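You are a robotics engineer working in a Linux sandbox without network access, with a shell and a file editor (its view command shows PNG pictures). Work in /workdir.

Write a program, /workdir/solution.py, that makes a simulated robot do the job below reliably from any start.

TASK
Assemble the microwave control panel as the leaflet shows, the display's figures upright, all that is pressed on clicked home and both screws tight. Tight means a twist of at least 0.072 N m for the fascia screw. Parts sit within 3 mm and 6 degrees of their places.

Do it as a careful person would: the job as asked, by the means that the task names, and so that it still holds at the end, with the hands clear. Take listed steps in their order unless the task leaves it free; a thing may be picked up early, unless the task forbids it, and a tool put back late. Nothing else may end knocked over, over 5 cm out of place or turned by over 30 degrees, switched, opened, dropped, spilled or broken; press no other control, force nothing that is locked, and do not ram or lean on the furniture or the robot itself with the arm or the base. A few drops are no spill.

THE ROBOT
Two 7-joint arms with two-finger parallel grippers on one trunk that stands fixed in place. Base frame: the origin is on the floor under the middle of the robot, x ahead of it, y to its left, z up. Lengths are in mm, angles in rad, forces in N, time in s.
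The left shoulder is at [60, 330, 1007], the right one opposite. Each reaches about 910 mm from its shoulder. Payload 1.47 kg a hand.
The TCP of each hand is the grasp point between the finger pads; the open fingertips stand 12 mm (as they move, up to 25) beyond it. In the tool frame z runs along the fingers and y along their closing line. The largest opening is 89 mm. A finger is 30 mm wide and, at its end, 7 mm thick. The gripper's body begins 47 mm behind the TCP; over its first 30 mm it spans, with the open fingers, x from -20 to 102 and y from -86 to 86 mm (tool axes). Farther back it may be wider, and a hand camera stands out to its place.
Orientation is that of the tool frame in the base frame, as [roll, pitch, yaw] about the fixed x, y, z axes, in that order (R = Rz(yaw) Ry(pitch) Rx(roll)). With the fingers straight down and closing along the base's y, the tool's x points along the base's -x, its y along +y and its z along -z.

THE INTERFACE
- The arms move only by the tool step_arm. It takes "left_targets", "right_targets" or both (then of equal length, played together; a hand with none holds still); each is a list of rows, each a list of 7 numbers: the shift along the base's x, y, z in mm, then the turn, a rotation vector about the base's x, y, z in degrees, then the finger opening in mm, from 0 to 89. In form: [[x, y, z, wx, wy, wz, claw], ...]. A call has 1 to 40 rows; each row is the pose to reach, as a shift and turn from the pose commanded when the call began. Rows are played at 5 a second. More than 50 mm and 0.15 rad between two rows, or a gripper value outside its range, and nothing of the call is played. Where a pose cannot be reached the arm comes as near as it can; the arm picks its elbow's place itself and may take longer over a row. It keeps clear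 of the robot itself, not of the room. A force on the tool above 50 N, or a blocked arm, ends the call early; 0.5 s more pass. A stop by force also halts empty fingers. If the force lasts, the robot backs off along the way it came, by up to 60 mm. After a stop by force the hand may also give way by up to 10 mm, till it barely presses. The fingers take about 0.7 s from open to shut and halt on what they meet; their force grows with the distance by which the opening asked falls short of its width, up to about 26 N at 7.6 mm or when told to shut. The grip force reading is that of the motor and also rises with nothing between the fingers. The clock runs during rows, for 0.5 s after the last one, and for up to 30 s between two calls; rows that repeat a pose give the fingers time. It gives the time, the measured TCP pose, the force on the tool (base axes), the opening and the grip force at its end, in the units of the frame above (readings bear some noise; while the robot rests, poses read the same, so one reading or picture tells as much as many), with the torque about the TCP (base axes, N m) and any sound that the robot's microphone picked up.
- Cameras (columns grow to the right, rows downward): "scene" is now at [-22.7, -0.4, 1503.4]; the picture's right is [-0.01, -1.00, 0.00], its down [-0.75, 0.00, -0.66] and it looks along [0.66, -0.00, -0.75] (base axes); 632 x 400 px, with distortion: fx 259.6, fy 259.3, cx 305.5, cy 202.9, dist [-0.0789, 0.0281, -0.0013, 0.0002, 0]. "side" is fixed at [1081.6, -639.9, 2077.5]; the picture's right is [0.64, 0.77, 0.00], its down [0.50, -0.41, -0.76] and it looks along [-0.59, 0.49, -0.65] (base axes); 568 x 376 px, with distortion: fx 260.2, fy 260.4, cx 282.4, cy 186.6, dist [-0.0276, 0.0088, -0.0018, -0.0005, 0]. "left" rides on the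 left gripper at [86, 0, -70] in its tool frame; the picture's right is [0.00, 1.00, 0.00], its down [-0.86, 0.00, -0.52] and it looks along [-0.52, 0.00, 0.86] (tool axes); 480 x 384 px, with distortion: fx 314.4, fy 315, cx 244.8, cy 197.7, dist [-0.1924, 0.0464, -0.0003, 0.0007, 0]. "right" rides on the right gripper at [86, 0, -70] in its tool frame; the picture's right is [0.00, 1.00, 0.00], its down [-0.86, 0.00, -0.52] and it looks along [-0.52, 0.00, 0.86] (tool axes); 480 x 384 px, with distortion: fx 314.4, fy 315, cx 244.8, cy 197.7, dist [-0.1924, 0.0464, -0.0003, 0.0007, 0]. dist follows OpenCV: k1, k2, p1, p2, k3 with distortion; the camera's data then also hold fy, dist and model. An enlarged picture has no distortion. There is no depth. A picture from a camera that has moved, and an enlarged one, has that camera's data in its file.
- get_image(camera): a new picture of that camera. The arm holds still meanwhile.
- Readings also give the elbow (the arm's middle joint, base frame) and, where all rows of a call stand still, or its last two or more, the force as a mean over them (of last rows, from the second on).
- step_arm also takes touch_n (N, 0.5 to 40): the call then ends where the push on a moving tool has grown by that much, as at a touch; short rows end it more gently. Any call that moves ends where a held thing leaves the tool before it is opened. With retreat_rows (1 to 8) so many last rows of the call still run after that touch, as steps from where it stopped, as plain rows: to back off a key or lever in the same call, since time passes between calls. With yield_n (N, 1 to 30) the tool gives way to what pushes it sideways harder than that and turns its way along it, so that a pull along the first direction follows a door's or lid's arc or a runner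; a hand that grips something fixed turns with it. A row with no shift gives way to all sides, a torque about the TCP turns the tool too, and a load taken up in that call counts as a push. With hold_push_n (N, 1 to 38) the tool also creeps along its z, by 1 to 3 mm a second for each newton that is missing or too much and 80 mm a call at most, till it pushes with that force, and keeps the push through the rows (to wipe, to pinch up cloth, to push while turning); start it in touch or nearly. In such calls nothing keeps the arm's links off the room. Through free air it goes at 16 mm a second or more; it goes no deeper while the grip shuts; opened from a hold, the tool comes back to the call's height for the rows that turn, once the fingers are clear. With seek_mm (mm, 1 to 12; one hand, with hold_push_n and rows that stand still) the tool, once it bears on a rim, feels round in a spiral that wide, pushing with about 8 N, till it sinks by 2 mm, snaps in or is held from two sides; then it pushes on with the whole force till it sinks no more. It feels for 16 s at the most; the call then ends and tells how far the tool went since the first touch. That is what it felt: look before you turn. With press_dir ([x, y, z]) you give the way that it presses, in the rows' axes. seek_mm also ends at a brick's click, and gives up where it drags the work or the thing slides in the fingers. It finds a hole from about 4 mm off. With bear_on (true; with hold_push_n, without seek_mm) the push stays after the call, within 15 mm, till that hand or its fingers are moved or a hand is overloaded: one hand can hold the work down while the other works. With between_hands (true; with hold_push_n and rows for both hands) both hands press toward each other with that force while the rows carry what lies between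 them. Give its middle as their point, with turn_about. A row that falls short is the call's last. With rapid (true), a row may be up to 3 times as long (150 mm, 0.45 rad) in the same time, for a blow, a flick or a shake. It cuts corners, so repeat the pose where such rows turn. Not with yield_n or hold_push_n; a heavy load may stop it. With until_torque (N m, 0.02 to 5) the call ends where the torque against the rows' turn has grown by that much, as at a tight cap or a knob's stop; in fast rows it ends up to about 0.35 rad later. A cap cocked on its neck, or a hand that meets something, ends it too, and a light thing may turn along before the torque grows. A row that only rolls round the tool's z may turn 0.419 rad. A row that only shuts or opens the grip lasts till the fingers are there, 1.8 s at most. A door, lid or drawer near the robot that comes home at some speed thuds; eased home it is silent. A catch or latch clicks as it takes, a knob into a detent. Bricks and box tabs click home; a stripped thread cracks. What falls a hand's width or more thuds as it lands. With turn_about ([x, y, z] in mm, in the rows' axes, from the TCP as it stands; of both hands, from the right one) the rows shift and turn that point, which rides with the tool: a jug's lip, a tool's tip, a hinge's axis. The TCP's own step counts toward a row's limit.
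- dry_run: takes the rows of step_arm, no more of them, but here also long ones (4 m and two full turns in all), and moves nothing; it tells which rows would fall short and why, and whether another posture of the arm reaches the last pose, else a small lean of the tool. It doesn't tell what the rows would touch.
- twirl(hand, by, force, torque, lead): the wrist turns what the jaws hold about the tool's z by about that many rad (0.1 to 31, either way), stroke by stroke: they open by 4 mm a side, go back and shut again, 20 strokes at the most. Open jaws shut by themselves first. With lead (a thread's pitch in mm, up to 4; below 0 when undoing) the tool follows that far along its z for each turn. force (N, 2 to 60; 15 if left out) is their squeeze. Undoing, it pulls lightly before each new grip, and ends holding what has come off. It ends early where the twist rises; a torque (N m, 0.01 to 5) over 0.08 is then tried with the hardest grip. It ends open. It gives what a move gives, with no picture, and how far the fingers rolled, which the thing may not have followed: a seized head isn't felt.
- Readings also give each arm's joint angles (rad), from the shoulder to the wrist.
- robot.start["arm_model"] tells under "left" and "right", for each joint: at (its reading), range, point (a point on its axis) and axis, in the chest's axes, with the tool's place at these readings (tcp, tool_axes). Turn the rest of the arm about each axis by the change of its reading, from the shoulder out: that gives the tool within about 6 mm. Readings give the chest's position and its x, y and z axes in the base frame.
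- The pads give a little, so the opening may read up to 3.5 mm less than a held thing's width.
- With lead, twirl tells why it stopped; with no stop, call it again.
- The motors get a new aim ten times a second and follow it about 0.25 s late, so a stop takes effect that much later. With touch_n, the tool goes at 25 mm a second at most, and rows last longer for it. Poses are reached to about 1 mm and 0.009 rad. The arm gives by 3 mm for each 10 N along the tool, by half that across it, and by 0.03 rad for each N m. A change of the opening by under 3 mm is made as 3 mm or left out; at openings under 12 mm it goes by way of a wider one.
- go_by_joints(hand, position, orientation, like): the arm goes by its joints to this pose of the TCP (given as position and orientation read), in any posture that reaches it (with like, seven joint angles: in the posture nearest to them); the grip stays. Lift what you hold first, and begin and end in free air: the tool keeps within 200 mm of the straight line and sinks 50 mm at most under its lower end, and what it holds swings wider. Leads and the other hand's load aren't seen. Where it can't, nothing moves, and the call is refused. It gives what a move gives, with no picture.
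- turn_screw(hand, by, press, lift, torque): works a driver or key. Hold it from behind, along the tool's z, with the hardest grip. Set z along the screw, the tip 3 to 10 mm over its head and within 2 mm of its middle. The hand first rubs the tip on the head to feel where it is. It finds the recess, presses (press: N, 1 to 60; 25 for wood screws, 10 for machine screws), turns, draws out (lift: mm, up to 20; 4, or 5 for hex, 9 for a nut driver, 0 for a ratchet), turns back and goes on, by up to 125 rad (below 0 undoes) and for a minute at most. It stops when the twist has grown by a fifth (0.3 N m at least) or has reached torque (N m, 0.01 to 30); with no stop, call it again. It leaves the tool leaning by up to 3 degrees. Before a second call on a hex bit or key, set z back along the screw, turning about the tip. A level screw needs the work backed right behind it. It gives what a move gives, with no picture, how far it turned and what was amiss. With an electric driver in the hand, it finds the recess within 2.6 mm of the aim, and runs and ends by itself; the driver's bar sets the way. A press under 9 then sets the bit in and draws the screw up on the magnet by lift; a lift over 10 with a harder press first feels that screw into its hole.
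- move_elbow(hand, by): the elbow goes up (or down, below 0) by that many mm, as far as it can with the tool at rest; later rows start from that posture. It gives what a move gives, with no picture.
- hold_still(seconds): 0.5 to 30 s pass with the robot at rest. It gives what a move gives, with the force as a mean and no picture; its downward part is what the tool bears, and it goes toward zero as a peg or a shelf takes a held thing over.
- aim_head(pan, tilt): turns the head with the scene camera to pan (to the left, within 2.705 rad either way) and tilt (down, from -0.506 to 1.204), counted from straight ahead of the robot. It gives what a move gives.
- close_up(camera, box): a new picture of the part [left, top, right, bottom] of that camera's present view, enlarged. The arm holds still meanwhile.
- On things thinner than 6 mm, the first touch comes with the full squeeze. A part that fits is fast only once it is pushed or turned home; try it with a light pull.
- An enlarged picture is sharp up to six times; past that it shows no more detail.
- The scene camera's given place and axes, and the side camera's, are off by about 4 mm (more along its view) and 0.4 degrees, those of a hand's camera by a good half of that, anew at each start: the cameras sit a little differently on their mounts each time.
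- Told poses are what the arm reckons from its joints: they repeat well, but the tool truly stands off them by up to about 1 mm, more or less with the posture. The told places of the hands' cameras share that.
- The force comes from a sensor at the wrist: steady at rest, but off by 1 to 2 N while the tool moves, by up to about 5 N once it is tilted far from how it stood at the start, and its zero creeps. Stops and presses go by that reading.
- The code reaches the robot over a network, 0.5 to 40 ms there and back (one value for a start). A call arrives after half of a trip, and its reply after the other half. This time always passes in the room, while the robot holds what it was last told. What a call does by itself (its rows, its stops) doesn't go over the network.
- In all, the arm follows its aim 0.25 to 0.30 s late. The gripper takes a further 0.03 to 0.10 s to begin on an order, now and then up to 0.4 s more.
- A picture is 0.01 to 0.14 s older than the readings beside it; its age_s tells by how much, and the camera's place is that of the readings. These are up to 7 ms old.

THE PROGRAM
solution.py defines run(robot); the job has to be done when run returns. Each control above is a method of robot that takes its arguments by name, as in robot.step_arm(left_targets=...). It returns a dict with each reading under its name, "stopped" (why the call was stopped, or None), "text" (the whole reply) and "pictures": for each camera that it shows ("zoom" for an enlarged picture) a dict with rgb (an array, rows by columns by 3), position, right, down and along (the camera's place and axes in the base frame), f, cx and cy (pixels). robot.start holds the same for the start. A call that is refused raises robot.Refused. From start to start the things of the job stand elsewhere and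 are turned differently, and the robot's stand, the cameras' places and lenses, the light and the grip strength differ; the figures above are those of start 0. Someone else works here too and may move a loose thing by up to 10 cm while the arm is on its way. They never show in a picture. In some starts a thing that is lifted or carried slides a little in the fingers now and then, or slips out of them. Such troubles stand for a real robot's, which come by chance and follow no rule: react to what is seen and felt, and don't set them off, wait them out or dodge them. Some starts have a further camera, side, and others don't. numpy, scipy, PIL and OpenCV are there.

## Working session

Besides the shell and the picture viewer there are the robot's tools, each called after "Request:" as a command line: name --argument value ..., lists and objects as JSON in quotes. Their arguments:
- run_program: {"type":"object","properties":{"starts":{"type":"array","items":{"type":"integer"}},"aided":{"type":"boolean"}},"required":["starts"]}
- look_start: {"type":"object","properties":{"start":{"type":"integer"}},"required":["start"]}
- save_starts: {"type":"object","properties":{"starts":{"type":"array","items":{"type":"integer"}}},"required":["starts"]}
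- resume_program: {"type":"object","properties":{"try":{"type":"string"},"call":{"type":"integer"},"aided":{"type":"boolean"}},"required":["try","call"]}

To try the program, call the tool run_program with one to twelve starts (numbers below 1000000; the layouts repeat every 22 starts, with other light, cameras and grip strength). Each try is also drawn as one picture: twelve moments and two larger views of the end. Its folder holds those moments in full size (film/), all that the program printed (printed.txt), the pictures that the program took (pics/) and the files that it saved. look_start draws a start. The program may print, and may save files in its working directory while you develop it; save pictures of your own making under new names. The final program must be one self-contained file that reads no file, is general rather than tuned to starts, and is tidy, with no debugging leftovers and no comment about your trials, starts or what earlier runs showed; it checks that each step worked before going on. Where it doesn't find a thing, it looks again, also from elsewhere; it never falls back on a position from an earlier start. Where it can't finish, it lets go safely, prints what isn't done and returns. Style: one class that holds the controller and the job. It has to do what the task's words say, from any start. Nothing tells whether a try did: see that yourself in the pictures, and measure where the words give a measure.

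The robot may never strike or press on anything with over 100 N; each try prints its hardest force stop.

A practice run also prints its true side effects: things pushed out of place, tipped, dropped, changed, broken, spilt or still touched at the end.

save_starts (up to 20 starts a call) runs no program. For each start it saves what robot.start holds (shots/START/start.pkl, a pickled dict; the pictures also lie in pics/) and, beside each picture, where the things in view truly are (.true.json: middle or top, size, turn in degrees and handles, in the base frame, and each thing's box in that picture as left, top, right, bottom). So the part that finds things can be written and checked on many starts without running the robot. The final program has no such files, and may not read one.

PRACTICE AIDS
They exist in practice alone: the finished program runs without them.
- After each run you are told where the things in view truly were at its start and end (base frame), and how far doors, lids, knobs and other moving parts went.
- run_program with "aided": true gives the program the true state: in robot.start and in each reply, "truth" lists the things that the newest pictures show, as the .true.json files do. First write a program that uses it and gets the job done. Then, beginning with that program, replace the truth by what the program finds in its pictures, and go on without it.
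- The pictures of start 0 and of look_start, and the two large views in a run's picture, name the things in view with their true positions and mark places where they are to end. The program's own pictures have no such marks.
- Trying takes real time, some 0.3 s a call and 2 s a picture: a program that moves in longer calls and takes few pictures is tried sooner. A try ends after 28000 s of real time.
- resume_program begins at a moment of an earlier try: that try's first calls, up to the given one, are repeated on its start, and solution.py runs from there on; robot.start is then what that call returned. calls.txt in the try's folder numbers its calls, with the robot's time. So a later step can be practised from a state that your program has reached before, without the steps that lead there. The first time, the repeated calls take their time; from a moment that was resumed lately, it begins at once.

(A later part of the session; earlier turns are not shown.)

Request:
run_program --starts '[22,23,25,26,27,28,29,30]' --aided true

```text
start 22: the program ran to its end; ended at 48 s after 36 calls; force stops 0; side effects: none; picture: runs/027_start22/film.png
truly, at the start (base frame, mm): panel housing middle [608.0, 13.0, 759.0], turned -72.0 degrees; panel circuit board middle [741.0, 29.0, 768.0], turned -89.0 degrees; panel fascia middle [818.0, 6.0, 755.0], turned -93.0 degrees; display module middle [625.0, 312.0, 751.0], turned -60.0 degrees; plug-in relay middle [672.0, 218.0, 748.0], turned -90.0 degrees; plug-in relay middle [593.0, 395.0, 748.0], turned -120.0 degrees; buzzer middle [641.0, 413.0, 747.0], turned -75.0 degrees; blue panel button middle [744.0, -180.0, 746.0], turned -92.0 degrees; yellow panel button middle [567.0, -229.0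, 746.0], turned -113.0 degrees; white panel button middle [641.0, -315.0, 746.0], turned -109.0 degrees; red panel button middle [698.0, -195.0, 746.0], turned -86.0 degrees; green panel button middle [557.0, -271.0, 746.0], turned -89.0 degrees; panel knob middle [688.0, 324.0, 748.0], turned -73.0 degrees; panel knob middle [762.0, 415.0, 748.0], turned -73.0 degrees; fascia screw middle [720.0, -250.0, 757.0], turned -116.0 degrees; fascia screw middle [705.0, -282.0, 757.0], turned -116.0 degrees
truly, at the end (base frame, mm): panel housing middle [608.0, 13.0, 759.0], turned -72.0 degrees; panel circuit board middle [741.0, 29.0, 768.0], turned -89.0 degrees; panel fascia middle [818.0, 6.0, 755.0], turned -93.0 degrees; display module middle [625.0, 312.0, 751.0], turned -60.0 degrees; plug-in relay middle [672.0, 218.0, 748.0], turned -90.0 degrees; plug-in relay middle [593.0, 395.0, 748.0], turned -120.0 degrees; buzzer middle [641.0, 413.0, 747.0], turned -75.0 degrees; blue panel button middle [744.0, -180.0, 746.0], turned -92.0 degrees; yellow panel button middle [567.0, -229.0, 746.0], turned -113.0 degrees; red panel button middle [698.0, -195.0, 746.0], turned -86.0 degrees; green panel button middle [557.0, -271.0, 746.0], turned -89.0 degrees; panel knob middle [688.0, 324.0, 748.0], turned -73.0 degrees; panel knob middle [762.0, 415.0, 748.0], turned -73.0 degrees; fascia screw block middle [712.0, -266.0, 748.0], turned -116.0 degrees

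start 23: the program ran to its end; ended at 49 s after 36 calls; force stops 0; side effects: none; picture: runs/027_start23/film.png
truly, at the start (base frame, mm): panel housing middle [643.0, 70.0, 759.0], turned -85.0 degrees; panel circuit board middle [740.0, 50.0, 768.0], turned -90.0 degrees; panel fascia middle [822.0, 78.0, 755.0], turned -94.0 degrees; display module middle [610.0, 300.0, 751.0], turned -63.0 degrees; plug-in relay middle [678.0, 282.0, 748.0], turned -82.0 degrees; plug-in relay middle [628.0, 366.0, 748.0], turned -71.0 degrees; buzzer middle [603.0, 447.0, 747.0], turned -50.0 degrees; blue panel button middle [741.0, -251.0, 746.0], turned -63.0 degrees; yellow panel button middle [564.0, -164.0, 746.0], turned -86.0 degrees; white panel button middle [602.0, -272.0, 746.0], turned -88.0 degrees; red panel button middle [707.0, -153.0, 746.0], turned -95.0 degrees; green panel button middle [719.0, -193.0, 746.0], turned -88.0 degrees; panel knob middle [719.0, 332.0, 748.0], turned -116.0 degrees; panel knob middle [774.0, 387.0, 748.0], turned -104.0 degrees; fascia screw middle [777.0, -156.0, 757.0], turned -98.0 degrees; fascia screw middle [772.0, -192.0, 757.0], turned -98.0 degrees
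truly, at the end (base frame, mm): panel housing middle [643.0, 70.0, 759.0], turned -85.0 degrees; panel circuit board middle [740.0, 50.0, 768.0], turned -90.0 degrees; panel fascia middle [822.0, 78.0, 755.0], turned -94.0 degrees; display module middle [610.0, 300.0, 751.0], turned -63.0 degrees; plug-in relay middle [678.0, 282.0, 748.0], turned -82.0 degrees; plug-in relay middle [628.0, 366.0, 748.0], turned -71.0 degrees; buzzer middle [603.0, 447.0, 747.0], turned -50.0 degrees; blue panel button middle [741.0, -251.0, 746.0], turned -63.0 degrees; yellow panel button middle [564.0, -164.0, 746.0], turned -86.0 degrees; red panel button middle [707.0, -153.0, 746.0], turned -95.0 degrees; green panel button middle [719.0, -193.0, 746.0], turned -88.0 degrees; panel knob middle [719.0, 332.0, 748.0], turned -116.0 degrees; panel knob middle [774.0, 387.0, 748.0], turned -104.0 degrees; fascia screw middle [777.0, -156.0, 757.0], turned -98.0 degrees; fascia screw middle [772.0, -192.0, 757.0], turned -98.0 degrees; purple screwdriver middle [615.0, -378.0, 755.0], turned 14.0 degrees

start 25: the program ran to its end; ended at 48 s after 36 calls; force stops 0; side effects: none; picture: runs/027_start25/film.png
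truly, at the start (base frame, mm): panel housing middle [611.0, 50.0, 759.0], turned -90.0 degrees; panel circuit board middle [749.0, 17.0, 768.0], turned -89.0 degrees; panel fascia middle [832.0, -16.0, 755.0], turned -86.0 degrees; display module middle [643.0, 307.0, 751.0], turned -116.0 degrees; plug-in relay middle [783.0, 197.0, 748.0], turned -71.0 degrees; plug-in relay middle [633.0, 391.0, 748.0], turned -59.0 degrees; buzzer middle [715.0, 407.0, 747.0], turned -118.0 degrees; blue panel button middle [575.0, -203.0, 746.0], turned -80.0 degrees; yellow panel button middle [542.0, -155.0, 746.0], turned -72.0 degrees; white panel button middle [525.0, -214.0, 746.0], turned -115.0 degrees; red panel button middle [693.0, -98.0, 746.0], turned -67.0 degrees; green panel button middle [559.0, -250.0, 746.0], turned -73.0 degrees; panel knob middle [730.0, 234.0, 748.0], turned -76.0 degrees; panel knob middle [858.0, 368.0, 748.0], turned -123.0 degrees; fascia screw middle [734.0, -177.0, 757.0], turned -82.0 degrees; fascia screw middle [738.0, -212.0, 757.0], turned -82.0 degrees
truly, at the end (base frame, mm): panel housing middle [611.0, 50.0, 759.0], turned -90.0 degrees; panel circuit board middle [749.0, 17.0, 768.0], turned -89.0 degrees; panel fascia middle [832.0, -16.0, 755.0], turned -86.0 degrees; display module middle [643.0, 307.0, 751.0], turned -116.0 degrees; plug-in relay middle [783.0, 197.0, 748.0], turned -71.0 degrees; plug-in relay middle [633.0, 391.0, 748.0], turned -59.0 degrees; buzzer middle [715.0, 407.0, 747.0], turned -118.0 degrees; white panel button middle [525.0, -214.0, 746.0], turned -115.0 degrees; green panel button middle [559.0, -250.0, 746.0], turned -73.0 degrees; panel knob middle [730.0, 234.0, 748.0], turned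 -76.0 degrees; panel knob middle [858.0, 368.0, 748.0], turned -123.0 degrees; purple screwdriver middle [746.0, -317.0, 755.0], turned 5.0 degrees

start 26: the program ran to its end; ended at 50 s after 36 calls; force stops 0; side effects: none; picture: runs/027_start26/film.png
truly, at the start (base frame, mm): panel housing middle [598.0, 49.0, 759.0], turned -85.0 degrees; panel circuit board middle [707.0, 88.0, 768.0], turned -91.0 degrees; panel fascia middle [830.0, 46.0, 755.0], turned -89.0 degrees; display module middle [606.0, 310.0, 751.0], turned -68.0 degrees; plug-in relay middle [680.0, 269.0, 748.0], turned -100.0 degrees; plug-in relay middle [787.0, 247.0, 748.0], turned -101.0 degrees; buzzer middle [725.0, 401.0, 747.0], turned -118.0 degrees; blue panel button middle [756.0, -140.0, 746.0], turned -100.0 degrees; yellow panel button middle [524.0, -90.0, 746.0], turned -91.0 degrees; white panel button middle [618.0, -206.0, 746.0], turned -123.0 degrees; red panel button middle [622.0, -162.0, 746.0], turned -118.0 degrees; green panel button middle [565.0, -277.0, 746.0], turned -99.0 degrees; panel knob middle [901.0, 199.0, 748.0], turned -100.0 degrees; panel knob middle [646.0, 376.0, 748.0], turned -67.0 degrees; fascia screw middle [730.0, -211.0, 757.0], turned -103.0 degrees; fascia screw middle [722.0, -246.0, 757.0], turned -103.0 degrees
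truly, at the end (base frame, mm): panel housing middle [598.0, 49.0, 759.0], turned -85.0 degrees; panel circuit board middle [707.0, 88.0, 768.0], turned -91.0 degrees; panel fascia middle [830.0, 46.0, 755.0], turned -89.0 degrees; display module middle [606.0, 310.0, 751.0], turned -68.0 degrees; plug-in relay middle [680.0, 269.0, 748.0], turned -100.0 degrees; plug-in relay middle [787.0, 247.0, 748.0], turned -101.0 degrees; buzzer middle [725.0, 401.0, 747.0], turned -118.0 degrees; blue panel button middle [756.0, -140.0, 746.0], turned -100.0 degrees; yellow panel button middle [524.0, -90.0, 746.0], turned -91.0 degrees; panel knob middle [901.0, 199.0, 748.0], turned -100.0 degrees; panel knob middle [646.0, 376.0, 748.0], turned -67.0 degrees; purple screwdriver middle [777.0, -382.0, 755.0], turned -14.0 degrees

start 27: the program ran to its end; ended at 48 s after 36 calls; force stops 0; side effects: none; picture: runs/027_start27/film.png
truly, at the start (base frame, mm): panel housing middle [614.0, 76.0, 759.0], turned -87.0 degrees; panel circuit board middle [725.0, 112.0, 768.0], turned -82.0 degrees; panel fascia middle [837.0, -9.0, 755.0], turned -98.0 degrees; display module middle [533.0, 242.0, 751.0], turned -95.0 degrees; plug-in relay middle [636.0, 287.0, 748.0], turned -105.0 degrees; plug-in relay middle [653.0, 326.0, 748.0], turned -110.0 degrees; buzzer middle [577.0, 407.0, 747.0], turned -82.0 degrees; blue panel button middle [557.0, -155.0, 746.0], turned -123.0 degrees; yellow panel button middle [684.0, -124.0, 746.0], turned -107.0 degrees; white panel button middle [591.0, -192.0, 746.0], turned -94.0 degrees; red panel button middle [741.0, -154.0, 746.0], turned -105.0 degrees; green panel button middle [688.0, -285.0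, 746.0], turned -101.0 degrees; panel knob middle [879.0, 241.0, 748.0], turned -117.0 degrees; panel knob middle [808.0, 254.0, 748.0], turned -118.0 degrees; fascia screw middle [747.0, -237.0, 757.0], turned -82.0 degrees; fascia screw middle [752.0, -273.0, 757.0], turned -82.0 degrees
truly, at the end (base frame, mm): panel housing middle [614.0, 76.0, 759.0], turned -87.0 degrees; panel circuit board middle [725.0, 112.0, 768.0], turned -82.0 degrees; panel fascia middle [837.0, -9.0, 755.0], turned -98.0 degrees; display module middle [533.0, 242.0, 751.0], turned -95.0 degrees; plug-in relay middle [636.0, 287.0, 748.0], turned -105.0 degrees; plug-in relay middle [653.0, 326.0, 748.0], turned -110.0 degrees; buzzer middle [577.0, 407.0, 747.0], turned -82.0 degrees; blue panel button middle [557.0, -155.0, 746.0], turned -123.0 degrees; panel knob middle [879.0, 241.0, 748.0], turned -117.0 degrees; panel knob middle [808.0, 254.0, 748.0], turned -118.0 degrees; purple screwdriver middle [794.0, -352.0, 755.0], turned -1.0 degrees

start 28: the program ran to its end; ended at 48 s after 36 calls; force stops 0; side effects: none; picture: runs/027_start28/film.png
truly, at the start (base frame, mm): panel housing middle [622.0, 50.0, 759.0], turned -97.0 degrees; panel circuit board middle [734.0, 24.0, 768.0], turned -89.0 degrees; panel fascia middle [826.0, 84.0, 755.0], turned -94.0 degrees; display module middle [724.0, 222.0, 751.0], turned -53.0 degrees; plug-in relay middle [610.0, 330.0, 748.0], turned -55.0 degrees; plug-in relay middle [570.0, 342.0, 748.0], turned -88.0 degrees; buzzer middle [632.0, 418.0, 747.0], turned -112.0 degrees; blue panel button middle [565.0, -187.0, 746.0], turned -58.0 degrees; yellow panel button middle [522.0,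 -214.0, 746.0], turned -67.0 degrees; white panel button middle [712.0, -180.0, 746.0], turned -79.0 degrees; red panel button middle [658.0, -189.0, 746.0], turned -65.0 degrees; green panel button middle [614.0, -209.0, 746.0], turned -99.0 degrees; panel knob middle [683.0, 353.0, 748.0], turned -95.0 degrees; panel knob middle [730.0, 409.0, 748.0], turned -81.0 degrees; fascia screw middle [735.0, -222.0, 757.0], turned -92.0 degrees; fascia screw middle [734.0, -258.0, 757.0], turned -92.0 degrees
truly, at the end (base frame, mm): panel housing middle [622.0, 50.0, 759.0], turned -97.0 degrees; panel circuit board middle [734.0, 24.0, 768.0], turned -89.0 degrees; panel fascia middle [826.0, 84.0, 755.0], turned -94.0 degrees; display module middle [724.0, 222.0, 751.0], turned -53.0 degrees; plug-in relay middle [610.0, 330.0, 748.0], turned -55.0 degrees; plug-in relay middle [570.0, 342.0, 748.0], turned -88.0 degrees; buzzer middle [632.0, 418.0, 747.0], turned -112.0 degrees; blue panel button middle [565.0, -187.0, 746.0], turned -58.0 degrees; yellow panel button middle [522.0, -214.0, 746.0], turned -67.0 degrees; white panel button middle [712.0, -180.0, 746.0], turned -79.0 degrees; red panel button middle [658.0, -189.0, 746.0], turned -65.0 degrees; green panel button middle [614.0, -209.0, 746.0], turned -99.0 degrees; panel knob middle [683.0, 353.0, 748.0], turned -95.0 degrees; panel knob middle [730.0, 409.0, 748.0], turned -81.0 degrees; fascia screw middle [735.0, -222.0, 757.0], turned -92.0 degrees; fascia screw middle [734.0, -258.0, 757.0], turned -92.0 degrees

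start 29: the program ran to its end; ended at 48 s after 36 calls; force stops 0; side effects: none; picture: runs/027_start29/film.png
truly, at the start (base frame, mm): panel housing middle [605.0, 15.0, 759.0], turned -73.0 degrees; panel circuit board middle [733.0, 64.0, 768.0], turned -89.0 degrees; panel fascia middle [811.0, 82.0, 755.0], turned -89.0 degrees; display module middle [572.0, 291.0, 751.0], turned -70.0 degrees; plug-in relay middle [666.0, 222.0, 748.0], turned -72.0 degrees; blue panel button middle [660.0, -249.0, 746.0], turned -98.0 degrees; white panel button middle [744.0, -258.0, 746.0], turned -93.0 degrees; panel knob middle [734.0, 270.0, 748.0], turned -61.0 degrees; panel knob middle [763.0, 343.0, 748.0], turned -103.0 degrees; failed gear motor middle [690.0, -870.0, 749.0], turned -20.0 degrees
truly, at the end (base frame, mm): panel housing middle [605.0, 15.0, 759.0], turned -73.0 degrees; panel circuit board middle [733.0, 64.0, 768.0], turned -89.0 degrees; panel fascia middle [811.0, 82.0, 755.0], turned -89.0 degrees; display module middle [572.0, 291.0, 751.0], turned -70.0 degrees; plug-in relay middle [666.0, 222.0, 748.0], turned -72.0 degrees; panel knob middle [734.0, 270.0, 748.0], turned -61.0 degrees; panel knob middle [763.0, 343.0, 748.0], turned -103.0 degrees

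start 30: the program ran to its end; ended at 48 s after 36 calls; force stops 0; side effects: none; picture: runs/027_start30/film.png
truly, at the start (base frame, mm): panel housing middle [599.0, 63.0, 759.0], turned -103.0 degrees; panel circuit board middle [737.0, 35.0, 768.0], turned -88.0 degrees; panel fascia middle [815.0, 54.0, 755.0], turned -93.0 degrees; display module middle [560.0, 318.0, 751.0], turned -79.0 degrees; plug-in relay middle [747.0, 209.0, 748.0], turned -71.0 degrees; plug-in relay middle [607.0, 306.0, 748.0], turned -98.0 degrees; buzzer middle [783.0, 357.0, 747.0], turned -119.0 degrees; blue panel button middle [654.0, -146.0, 746.0], turned -129.0 degrees; yellow panel button middle [545.0, -166.0, 746.0], turned -122.0 degrees; white panel button middle [592.0, -280.0, 746.0], turned -92.0 degrees; red panel button middle [641.0, -217.0, 746.0], turned -86.0 degrees; green panel button middle [548.0, -207.0, 746.0], turned -112.0 degrees; panel knob middle [819.0, 289.0, 748.0], turned -97.0 degrees; panel knob middle [718.0, 330.0, 748.0], turned -83.0 degrees; fascia screw middle [708.0, -196.0, 757.0], turned -62.0 degrees
truly, at the end (base frame, mm): panel housing middle [599.0, 63.0, 759.0], turned -103.0 degrees; panel circuit board middle [737.0, 35.0, 768.0], turned -88.0 degrees; panel fascia middle [815.0, 54.0, 755.0], turned -93.0 degrees; display module middle [560.0, 318.0, 751.0], turned -79.0 degrees; plug-in relay middle [747.0, 209.0, 748.0], turned -71.0 degrees; plug-in relay middle [607.0, 306.0, 748.0], turned -98.0 degrees; buzzer middle [783.0, 357.0, 747.0], turned -119.0 degrees; blue panel button middle [654.0, -146.0, 746.0], turned -129.0 degrees; yellow panel button middle [545.0, -166.0, 746.0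], turned -122.0 degrees; white panel button middle [592.0, -280.0, 746.0], turned -92.0 degrees; red panel button middle [641.0, -217.0, 746.0], turned -86.0 degrees; green panel button middle [548.0, -207.0, 746.0], turned -112.0 degrees; panel knob middle [819.0, 289.0, 748.0], turned -97.0 degrees; panel knob middle [718.0, 330.0, 748.0], turned -83.0 degrees; fascia screw middle [708.0, -196.0, 757.0], turned -62.0 degrees; purple screwdriver middle [636.0, -366.0, 755.0], turned 1.0 degrees
```

```bash
cd /workdir; ls; ls dev; wc -l dev/*.py; cat dev/lib.py; ls runs | tail -40
```

```text
dev
pics
runs
shots
solution.py
start0
bundle.py
e1.py
e10.py
e11.py
e12.py
e13.py
e14.py
e15.py
e16.py
e17.py
e18.py
e19.py
e2.py
e20.py
e21.py
e22.py
e3.py
e4.py
e5.py
e6.py
e7.py
e8.py
e9.py
lib.py
meas.py
mont.py
vis.py
  109 dev/bundle.py
   23 dev/e1.py
   18 dev/e10.py
   23 dev/e11.py
   21 dev/e12.py
   13 dev/e13.py
   16 dev/e14.py
    8 dev/e15.py
    6 dev/e16.py
   13 dev/e17.py
   17 dev/e18.py
   18 dev/e19.py
   31 dev/e2.py
    5 dev/e20.py
   23 dev/e21.py
   14 dev/e22.py
   37 dev/e3.py
   22 dev/e4.py
   18 dev/e5.py
   24 dev/e6.py
   32 dev/e7.py
   18 dev/e8.py
   12 dev/e9.py
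  164 dev/lib.py
   10 dev/meas.py
   18 dev/mont.py
   44 dev/vis.py
  757 total
import numpy as np, cv2, pickle, time
from scipy.spatial.transform import Rotation as Rot
np.set_printoptions(precision=2, suppress=True, linewidth=160)
DOWN = np.diag([-1., 1., -1.])
def Rz(d): return Rot.from_euler('z', d, degrees=True).as_matrix()
def Ry(d): return Rot.from_euler('y', d, degrees=True).as_matrix()
def Rx(d): return Rot.from_euler('x', d, degrees=True).as_matrix()
def down(yaw=0, tilt=0): return Rz(yaw) @ Ry(tilt) @ DOWN
class B:
    def __init__(s, robot):
        s.r = robot; s.s = dict(robot.start); s.claw = {h: (89 if s.s[h+'_opening'] > 85 else 0 if s.s[h+'_grip_force'] > 8 else s.s[h+'_opening']) for h in ('left','right')}; s.shots = {}
        s.truth = {}
        s.take(robot.start)
    def take(s, r):
        s.s.update({k: v for k, v in r.items() if k != 'pictures'})
        if 'heard' in r: print('   HEARD', r['heard'], r.get('t'))
        if r.get('truth'): s.truth = r['truth']
        return r
    def T(s, name): return [t for t in s.truth if name in t['name']]
    def pos(s, h): return np.array(s.s[h + '_position'], float)
    def rot(s, h): return Rot.from_euler('xyz', s.s[h + '_orientation']).as_matrix()
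    def step(s, h, rows, **k):
        return s.take(s.r.step_arm(**{h + '_targets': [[float(v) for v in r] for r in rows]}, **k))
    def move(s, h, p=None, R=None, claw=None, v=45, w=8, **k):
        d = np.zeros(3) if p is None else np.array(p, float) - s.pos(h)
        rv = np.zeros(3) if R is None else Rot.from_matrix(R @ s.rot(h).T).as_rotvec(degrees=True)
        if claw is not None: s.claw[h] = claw
        n = int(max(1, np.ceil(np.linalg.norm(d) / v), np.ceil(np.linalg.norm(rv) / w)))
        return s.step(h, [[*(d * i / n), *(rv * i / n), s.claw[h]] for i in range(1, n + 1)], **k)
    def by(s, h, d, **k): return s.move(h, s.pos(h) + d, **k)
    def grip(s, h, c):
        s.claw[h] = c
        return s.step(h, [[0, 0, 0, 0, 0, 0, c]] * 2)
    def shot(s, name, h, box=None):
        r = s.r.get_image(camera=h) if box is None else s.r.close_up(camera=h, box=[float(b) for b in box])
        s.take(r)
        p = dict(r['pictures'][h if box is None else 'zoom'])
        if h in ('left','right'): p['tcp'] = s.pos(h); p['R'] = s.rot(h); p['q'] = s.s[h + '_joint angles']
        p['truth'] = r.get('truth'); p['hand'] = h; p['box'] = box
        cv2.imwrite(name + '.png', p['rgb'][:, :, ::-1])
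        pickle.dump(p, open(name + '.pkl', 'wb'))
        return p
    def zoom_at(s, name, h, P, k):
        c = s.rot(h).T @ (np.array(P, float) - s.pos(h)) - [86, 0, -70]
        z = c @ [-0.5165, 0, 0.8563]; x = c[1] / z; y = c @ [-0.8563, 0, -0.5165] / z
        r2 = x * x + y * y; d = 1 - 0.1924 * r2 + 0.0464 * r2 * r2
        u, v = 244.8 + 314.4 * x * d, 197.7 + 315 * y * d
        w, hh = 240 / k, 192 / k
        u = np.clip(u, w, 480 - w); v = np.clip(v, hh, 384 - hh)
        return s.shot(name, h, [u - w, v - hh, u + w, v + hh])
    def aim(s, h, P, dist, yaw=0, tilt=0, **k):
        R = down(yaw, tilt)
        cam = np.array(P, float) - R @ np.array([-0.5165, 0, 0.8563]) * dist
        return s.move(h, cam - R @ np.array([86, 0, -70.]), R, **k)
    def rep(s, h, tag=''):
        print(tag, 't', s.s['t'], s.pos(h), np.degrees(Rot.from_matrix(s.rot(h) @ DOWN).as_rotvec()), 'F', s.s[h + '_ft_force'], 'T', s.s[h + '_torque'], 'op', s.s[h + '_opening'], s.s[h + '_grip_force'], 'stop', s.s['stopped'])
    def extra(s):
        return [l for l in s.s['text'].split('\n') if not l.startswith(('left_', 'right_', 'chest', 't:', 'head')) and 'joints allow' not in l]
class Arm:
    def __init__(s, start, h):
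        m = start['arm_model'][h]
        C = np.array(start['chest axes'], float).T; c = np.array(start['chest position'], float)
        s.at = np.array(m['at']); s.lim = np.array(m['range'])
        s.pt = np.array(m['point']) @ C.T + c; s.ax = np.array(m['axis']) @ C.T
        s.ax /= np.linalg.norm(s.ax, axis=1)[:, None]
        s.tcp = C @ m['tcp'] + c; s.R0 = Rot.from_matrix(C @ np.array(m['tool_axes']).T).as_matrix()
    def fk(s, q):
        R = np.eye(3); t = np.zeros(3); P = []; A = []
        for i in range(7):
            a = R @ s.ax[i]; p = R @ s.pt[i] + t
            P.append(p); A.append(a)
            Q = cv2.Rodrigues(a * (q[i] - s.at[i]))[0]
            R = Q @ R; t = Q @ (t - p) + p
        return R @ s.tcp + t, R @ s.R0, np.array(P), np.array(A)
    def ik(s, p, R, q, margin=0.12, n=60):
        q = np.array(q, float)
        for _ in range(n):
            x, Rx_, P, A = s.fk(q)
            e = np.r_[p - x, 200 * cv2.Rodrigues(R @ Rx_.T)[0].ravel()]
            if np.linalg.norm(e) < 0.1: break
            J = np.vstack([np.cross(A, x - P).T, 200 * A.T])
            dq = J.T @ np.linalg.solve(J @ J.T + 25 * np.eye(6), e)
            q = np.clip(q + dq * min(1, 0.3 / np.abs(dq).max()), s.lim[:, 0] + margin, s.lim[:, 1] - margin)
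        return q, np.linalg.norm(e)
def pose(yaw, tilt=0, az=0): return Rz(az) @ Ry(-tilt) @ Rz(yaw - az) @ DOWN
def reach(h, p, R):
    v = np.array(p, float) - 247 * R[:, 2] - [60, 330 if h == 'left' else -330, 1007]
    a = v @ R[:, 2]
    return np.hypot(a, np.linalg.norm(v - a * R[:, 2]) - 76)
def joints(b, h, p, R):
    if not hasattr(b, 'arm'): b.arm = {k: Arm(b.r.start, k) for k in ('left', 'right')}
    a = b.arm[h]; sg = -1 if h == 'left' else 1
    az = np.arctan2(p[1] + sg * 330, p[0] - 60)
    best = None
    for j7 in (0, -1.5, 1.5, -2.8, 2.8):
        q, e = a.ik(np.array(p, float), R, [sg * az, 0.5, 0, 1.5, 0, 1.0, j7])
        c = e + abs(q[2]) + abs(q[4]) * 0.5
        if best is None or c < best[0]: best = (c, q, e)
    try:
        b.take(b.r.go_by_joints(hand=h, position=[float(v) for v in p], orientation=[float(v) for v in Rot.from_matrix(R).as_euler('xyz')], like=[float(v) for v in best[1]]))
    except b.r.Refused as e:
        print('refused', e, best)
def campose(P, dist, R):
    cam = np.array(P, float) - R @ np.array([-0.5165, 0, 0.8563]) * dist
    return cam - R @ np.array([86, 0, -70.])
def view(b, h, P, dist, R):
    p = campose(P, dist, R)
    r = reach(h, p, R)
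    if r > 645: print('far', h, P, r)
    b.move(h, p, R)
    if np.linalg.norm(b.pos(h) - p) > 3: print('short', h, p, b.pos(h), b.extra())
def split(R):
    z = R[:, 2]; ax = np.cross([0, 0, -1.], z); s = np.linalg.norm(ax)
    lean = ax / s * np.degrees(np.arctan2(s, -z[2])) if s > 1e-9 else np.zeros(3)
    Q = Rot.from_rotvec(-lean, degrees=True).as_matrix() @ R @ DOWN
    return np.degrees(np.arctan2(Q[1, 0], Q[0, 0])), lean
def unwrap(h, p, yaw):
    az = np.degrees(np.arctan2(p[1] - (330 if h == 'left' else -330), p[0] - 60))
    return az + (yaw - az) % 360
def glide(b, h, p, R=None, claw=None, v=45, **k):
    p = np.array(p, float); p0, R0 = b.pos(h), b.rot(h)
    if R is None: R = R0
    if claw is not None: b.claw[h] = claw
    (y0, l0), (y1, l1) = split(R0), split(R)
    y0, y1 = unwrap(h, p0, y0), unwrap(h, p, y1)
    n = int(max(1, np.ceil(np.linalg.norm(p - p0) / v), np.ceil((abs(y1 - y0) + np.linalg.norm(l1 - l0)) / 8)))
    way = [(p0 + (p - p0) * t, Rot.from_rotvec(l0 + (l1 - l0) * t, degrees=True).as_matrix() @ Rz(y0 + (y1 - y0) * t) @ DOWN) for t in np.arange(1, n + 1) / n]
    for i in range(0, n, 20):
        p0, R0 = b.pos(h), b.rot(h)
        r = b.step(h, [[*(q - p0), *Rot.from_matrix(Q @ R0.T).as_rotvec(degrees=True), b.claw[h]] for q, Q in way[i:i + 20]], **k)
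        if r['stopped']: break
    return r
def settle(b, h, p, R, n=4, tol=0.15, log=False):
    for i in range(n):
        e = np.array(p) - b.pos(h); a = Rot.from_matrix(R @ b.rot(h).T).as_rotvec(degrees=True)
        if log: print('   settle', e, a)
        if np.abs(e).max() < tol and np.abs(a).max() < 0.1: return
        b.move(h, p, R)
G = np.array([[0, 1, 0], [1, 0, 0], [0, 0, -1.]])
def ext(op): return np.interp(op, [0, 12, 20, 30, 45, 60, 75, 89], [24.2, 24.8, 25, 24.8, 23.3, 21.2, 17.5, 12])
def tool(P, yaw, tip, op, tilt=0, turn=0):
    R = Rz(yaw) @ Rz(turn) @ Rx(tilt) @ G
    return np.array(P, float) + Rz(yaw) @ np.array(tip, float) - ext(op) * R[:, 2], R
def fine(b, h, p, R, n=4):
    for i in range(n):
        e = np.array(p) - b.pos(h); a = Rot.from_matrix(R @ b.rot(h).T).as_rotvec(degrees=True)
        d, w = np.where(abs(e) > 0.55, np.round(e), 0), np.where(abs(a) > 0.3, np.round(a * 2) / 2, 0)
        if not d.any() and not w.any(): break
        b.step(h, [[*d, *w, b.claw[h]]])
    return np.r_[e, a]
def brief(b, h, tag=''):
    print(tag, b.pos(h), 'F', b.s[h + '_ft_force'], 'T', b.s[h + '_torque'], 'op', b.s[h + '_opening'], b.s[h + '_grip_force'], [x[:150] for x in b.extra()] or '')
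def both(b, goal, v=30, w=5, **k):
    d = {h: (np.array(p, float) - b.pos(h), Rot.from_matrix(R @ b.rot(h).T).as_rotvec(degrees=True)) for h, (p, R) in goal.items()}
    n = int(max(1, *[max(np.ceil(np.linalg.norm(x) / v), np.ceil(np.linalg.norm(r) / w)) for x, r in d.values()]))
    return b.take(b.r.step_arm(**{h + '_targets': [[float(q) for q in (*(x * i / n), *(r * i / n), b.claw[h])] for i in range(1, n + 1)] for h, (x, r) in d.items()}, **k))
def ftool(h, P, yaw, u, roll, lean, z, op=56):
    sg = 1 if h == 'left' else -1
    R = Rz(yaw) @ Rx(roll) @ Ry(-sg * lean) @ np.array([[sg, 0, 0], [0, -sg, 0], [0, 0, -1.]])
    return np.array(P, float) + Rz(yaw) @ [u, 0, z] - ext(op) * R[:, 2], R
def etool(h, P, yaw, gap, roll, lean, z):
    sg = 1 if h == 'left' else -1
    R = Rz(yaw) @ Rx(roll) @ Ry(-sg * lean) @ G
    return np.array(P, float) + Rz(yaw) @ [-sg * (170 + gap), 0, z] - 24.2 * R[:, 2] - sg * 7 * R[:, 1], R
001_start0
003_start0
004_start0
005_start0
005_start2
006_start2
007_start2
008_start2
009_start2
010_start2
011_start2
012_start2
013_start2
014_start2
015_start2
016_start2
017_start2
018_start2
019_start2
020_start2
021_start2
022_start2
023_start2
024_start2
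025_start0
025_start2
025_start23
025_start47
025_start70
025_start93
026_start2
027_start22
027_start23
027_start25
027_start26
027_start27
027_start28
027_start29
027_start30
```

```bash
cd /workdir; cat dev/vis.py; cat dev/mont.py; ls runs/027_start22; nproc; free -g
```

```text
import numpy as np, cv2
from scipy.spatial.transform import Rotation as Rot
def line(a, b, n):
    a, b = np.array(a, float), np.array(b, float)
    t = (np.arange(n)[:, None] + 1.0) / (n + 1)
    return np.hstack([a + (b - a) * t, np.tile((b - a) / np.linalg.norm(b - a), (n, 1))])
def rect(u, v, a, b, z, na, nb):
    c = [(u - a, v - b, z), (u + a, v - b, z), (u + a, v + b, z), (u - a, v + b, z)]
    return np.vstack([line(c[i], c[(i + 1) % 4], (na, nb)[i % 2]) for i in range(4)])
def uprights(u, v, a, b, z0, z1, n):
    return np.vstack([line((u + i * a, v + j * b, z0), (u + i * a, v + j * b, z1), n) for i in (-1, 1) for j in (-1, 1)])
def ring(u, v, r, z, n=16):
    t = np.arange(n) * 2 * np.pi / n; c, s = np.cos(t), np.sin(t)
    return np.stack([u + r * c, v + r * s, z + 0 * t, -s, c, 0 * t], 1)
def flanks(u, v, r, z0, z1, eye, n=6):
    d = np.array([eye[0] - u, eye[1] - v]); L = max(np.linalg.norm(d), r * 1.01)
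    a, b = np.arctan2(d[1], d[0]), np.arccos(r / L)
    return np.vstack([line((u + r * np.cos(t), v + r * np.sin(t), z0), (u + r * np.cos(t), v + r * np.sin(t), z1), n) for t in (a - b, a + b)])
def hidden(P, eye, solids, give=0.12):
    out = np.zeros(len(P), bool); D = eye - P; D[np.abs(D) < 1e-9] = 1e-9
    for u, v, a, b, z0, z1 in solids:
        lo, hi = np.array([u - a, v - (b or a), z0]) + give, np.array([u + a, v + (b or a), z1]) - give
        t0, t1 = (lo - P) / D, (hi - P) / D
        near, far = np.minimum(t0, t1).max(1), np.maximum(t0, t1).min(1)
        if not b:
            q = P[:, :2] - (u, v); A = (D[:, :2] ** 2).sum(1); Bq = (q * D[:, :2]).sum(1)
            disc = Bq * Bq - A * ((q * q).sum(1) - (a - give) ** 2); root = np.sqrt(np.maximum(disc, 0))
            near, far = np.maximum(near, (-Bq - root) / A), np.minimum(far, (-Bq + root) / A)
        out |= (far > np.maximum(near, 0)) & (near < 1)
    return out
def project(cam, P):
    c = (P - cam['C']) @ cam['A'].T
    return c[:, :2] / c[:, 2:] * cam['f'] + (cam['cx'], cam['cy'])
def probe(img, uv, nrm, w, blur):
    step = max(0.5, w / 12); k = int(np.ceil(w / step)) + 2; s = np.arange(-k, k + 1) * step
    tan = nrm[:, ::-1] * (1, -1); prof = 0
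    for o in (-2, 0, 2):
        g = ((uv + o * tan)[:, None] + s[:, None] * nrm[:, None]).astype(np.float32)
        prof = prof + cv2.remap(img, g[..., 0], g[..., 1], cv2.INTER_LINEAR, borderMode=cv2.BORDER_REPLICATE) / 3
    g = np.linalg.norm(prof[:, 2:] - prof[:, :-2], axis=2) / (2 * step); s = s[1:-1]
    peak = (g[:, 1:-1] >= g[:, :-2]) & (g[:, 1:-1] > g[:, 2:])
    i = np.argmax(g[:, 1:-1] * peak * np.exp(-0.7 * (s[1:-1] / w) ** 2), 1) + 1; r = np.arange(len(i))
    a, b, c = g[r, i - 1], g[r, i], g[r, i + 1]
    return s[i] + step * 0.5 * (a - c) / np.minimum(a - 2 * b + c, -1e-9), b * peak[r, i - 1]
import sys, cv2, numpy as np
def mont(files, cols, out='/tmp/m.png', scale=1.0, rot=True):
    ims=[]
    for f in files:
        im=cv2.imread(f) if isinstance(f,str) else f
        if rot: im=im[::-1,::-1].copy()
        if scale!=1: im=cv2.resize(im,None,fx=scale,fy=scale,interpolation=cv2.INTER_AREA if scale<1 else cv2.INTER_CUBIC)
        if isinstance(f,str): cv2.putText(im,f.split('/')[-1][:-4],(4,14),0,0.5,(0,255,255),1)
        ims.append(im)
    H=max(i.shape[0] for i in ims); W=max(i.shape[1] for i in ims)
    rows=(len(ims)+cols-1)//cols
    M=np.zeros((rows*H,cols*W,3),np.uint8)
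    for k,im in enumerate(ims):
        M[k//cols*H:k//cols*H+im.shape[0],k%cols*W:k%cols*W+im.shape[1]]=im
    cv2.imwrite(out,M)
if __name__=='__main__':
    d=sys.argv[1]; cols=int(sys.argv[2]); sc=float(sys.argv[3])
    mont([f'{d}/{n}.png' for n in sys.argv[4:]],cols,scale=abs(sc),rot=sc>0)
c_left0.pkl
c_left0.png
c_left1.pkl
c_left1.png
c_left2.pkl
c_left2.png
c_left3.pkl
c_left3.png
c_left4.pkl
c_left4.png
c_left5.pkl
c_left5.png
c_left6.pkl
c_left6.png
c_right0.pkl
c_right0.png
c_right1.pkl
c_right1.png
c_right2.pkl
c_right2.png
c_right3.pkl
c_right3.png
c_right4.pkl
c_right4.png
c_right5.pkl
c_right5.png
c_right6.pkl
c_right6.png
calls.txt
film
film.png
o_left0.pkl
o_left0.png
o_left1.pkl
o_left1.png
o_right0.pkl
o_right0.png
pics
printed.txt
solution.py
things.pkl
2
               total        used        free      shared  buff/cache   available
Mem:               3           0           3           0           0           3
Swap:              0           0           0
```

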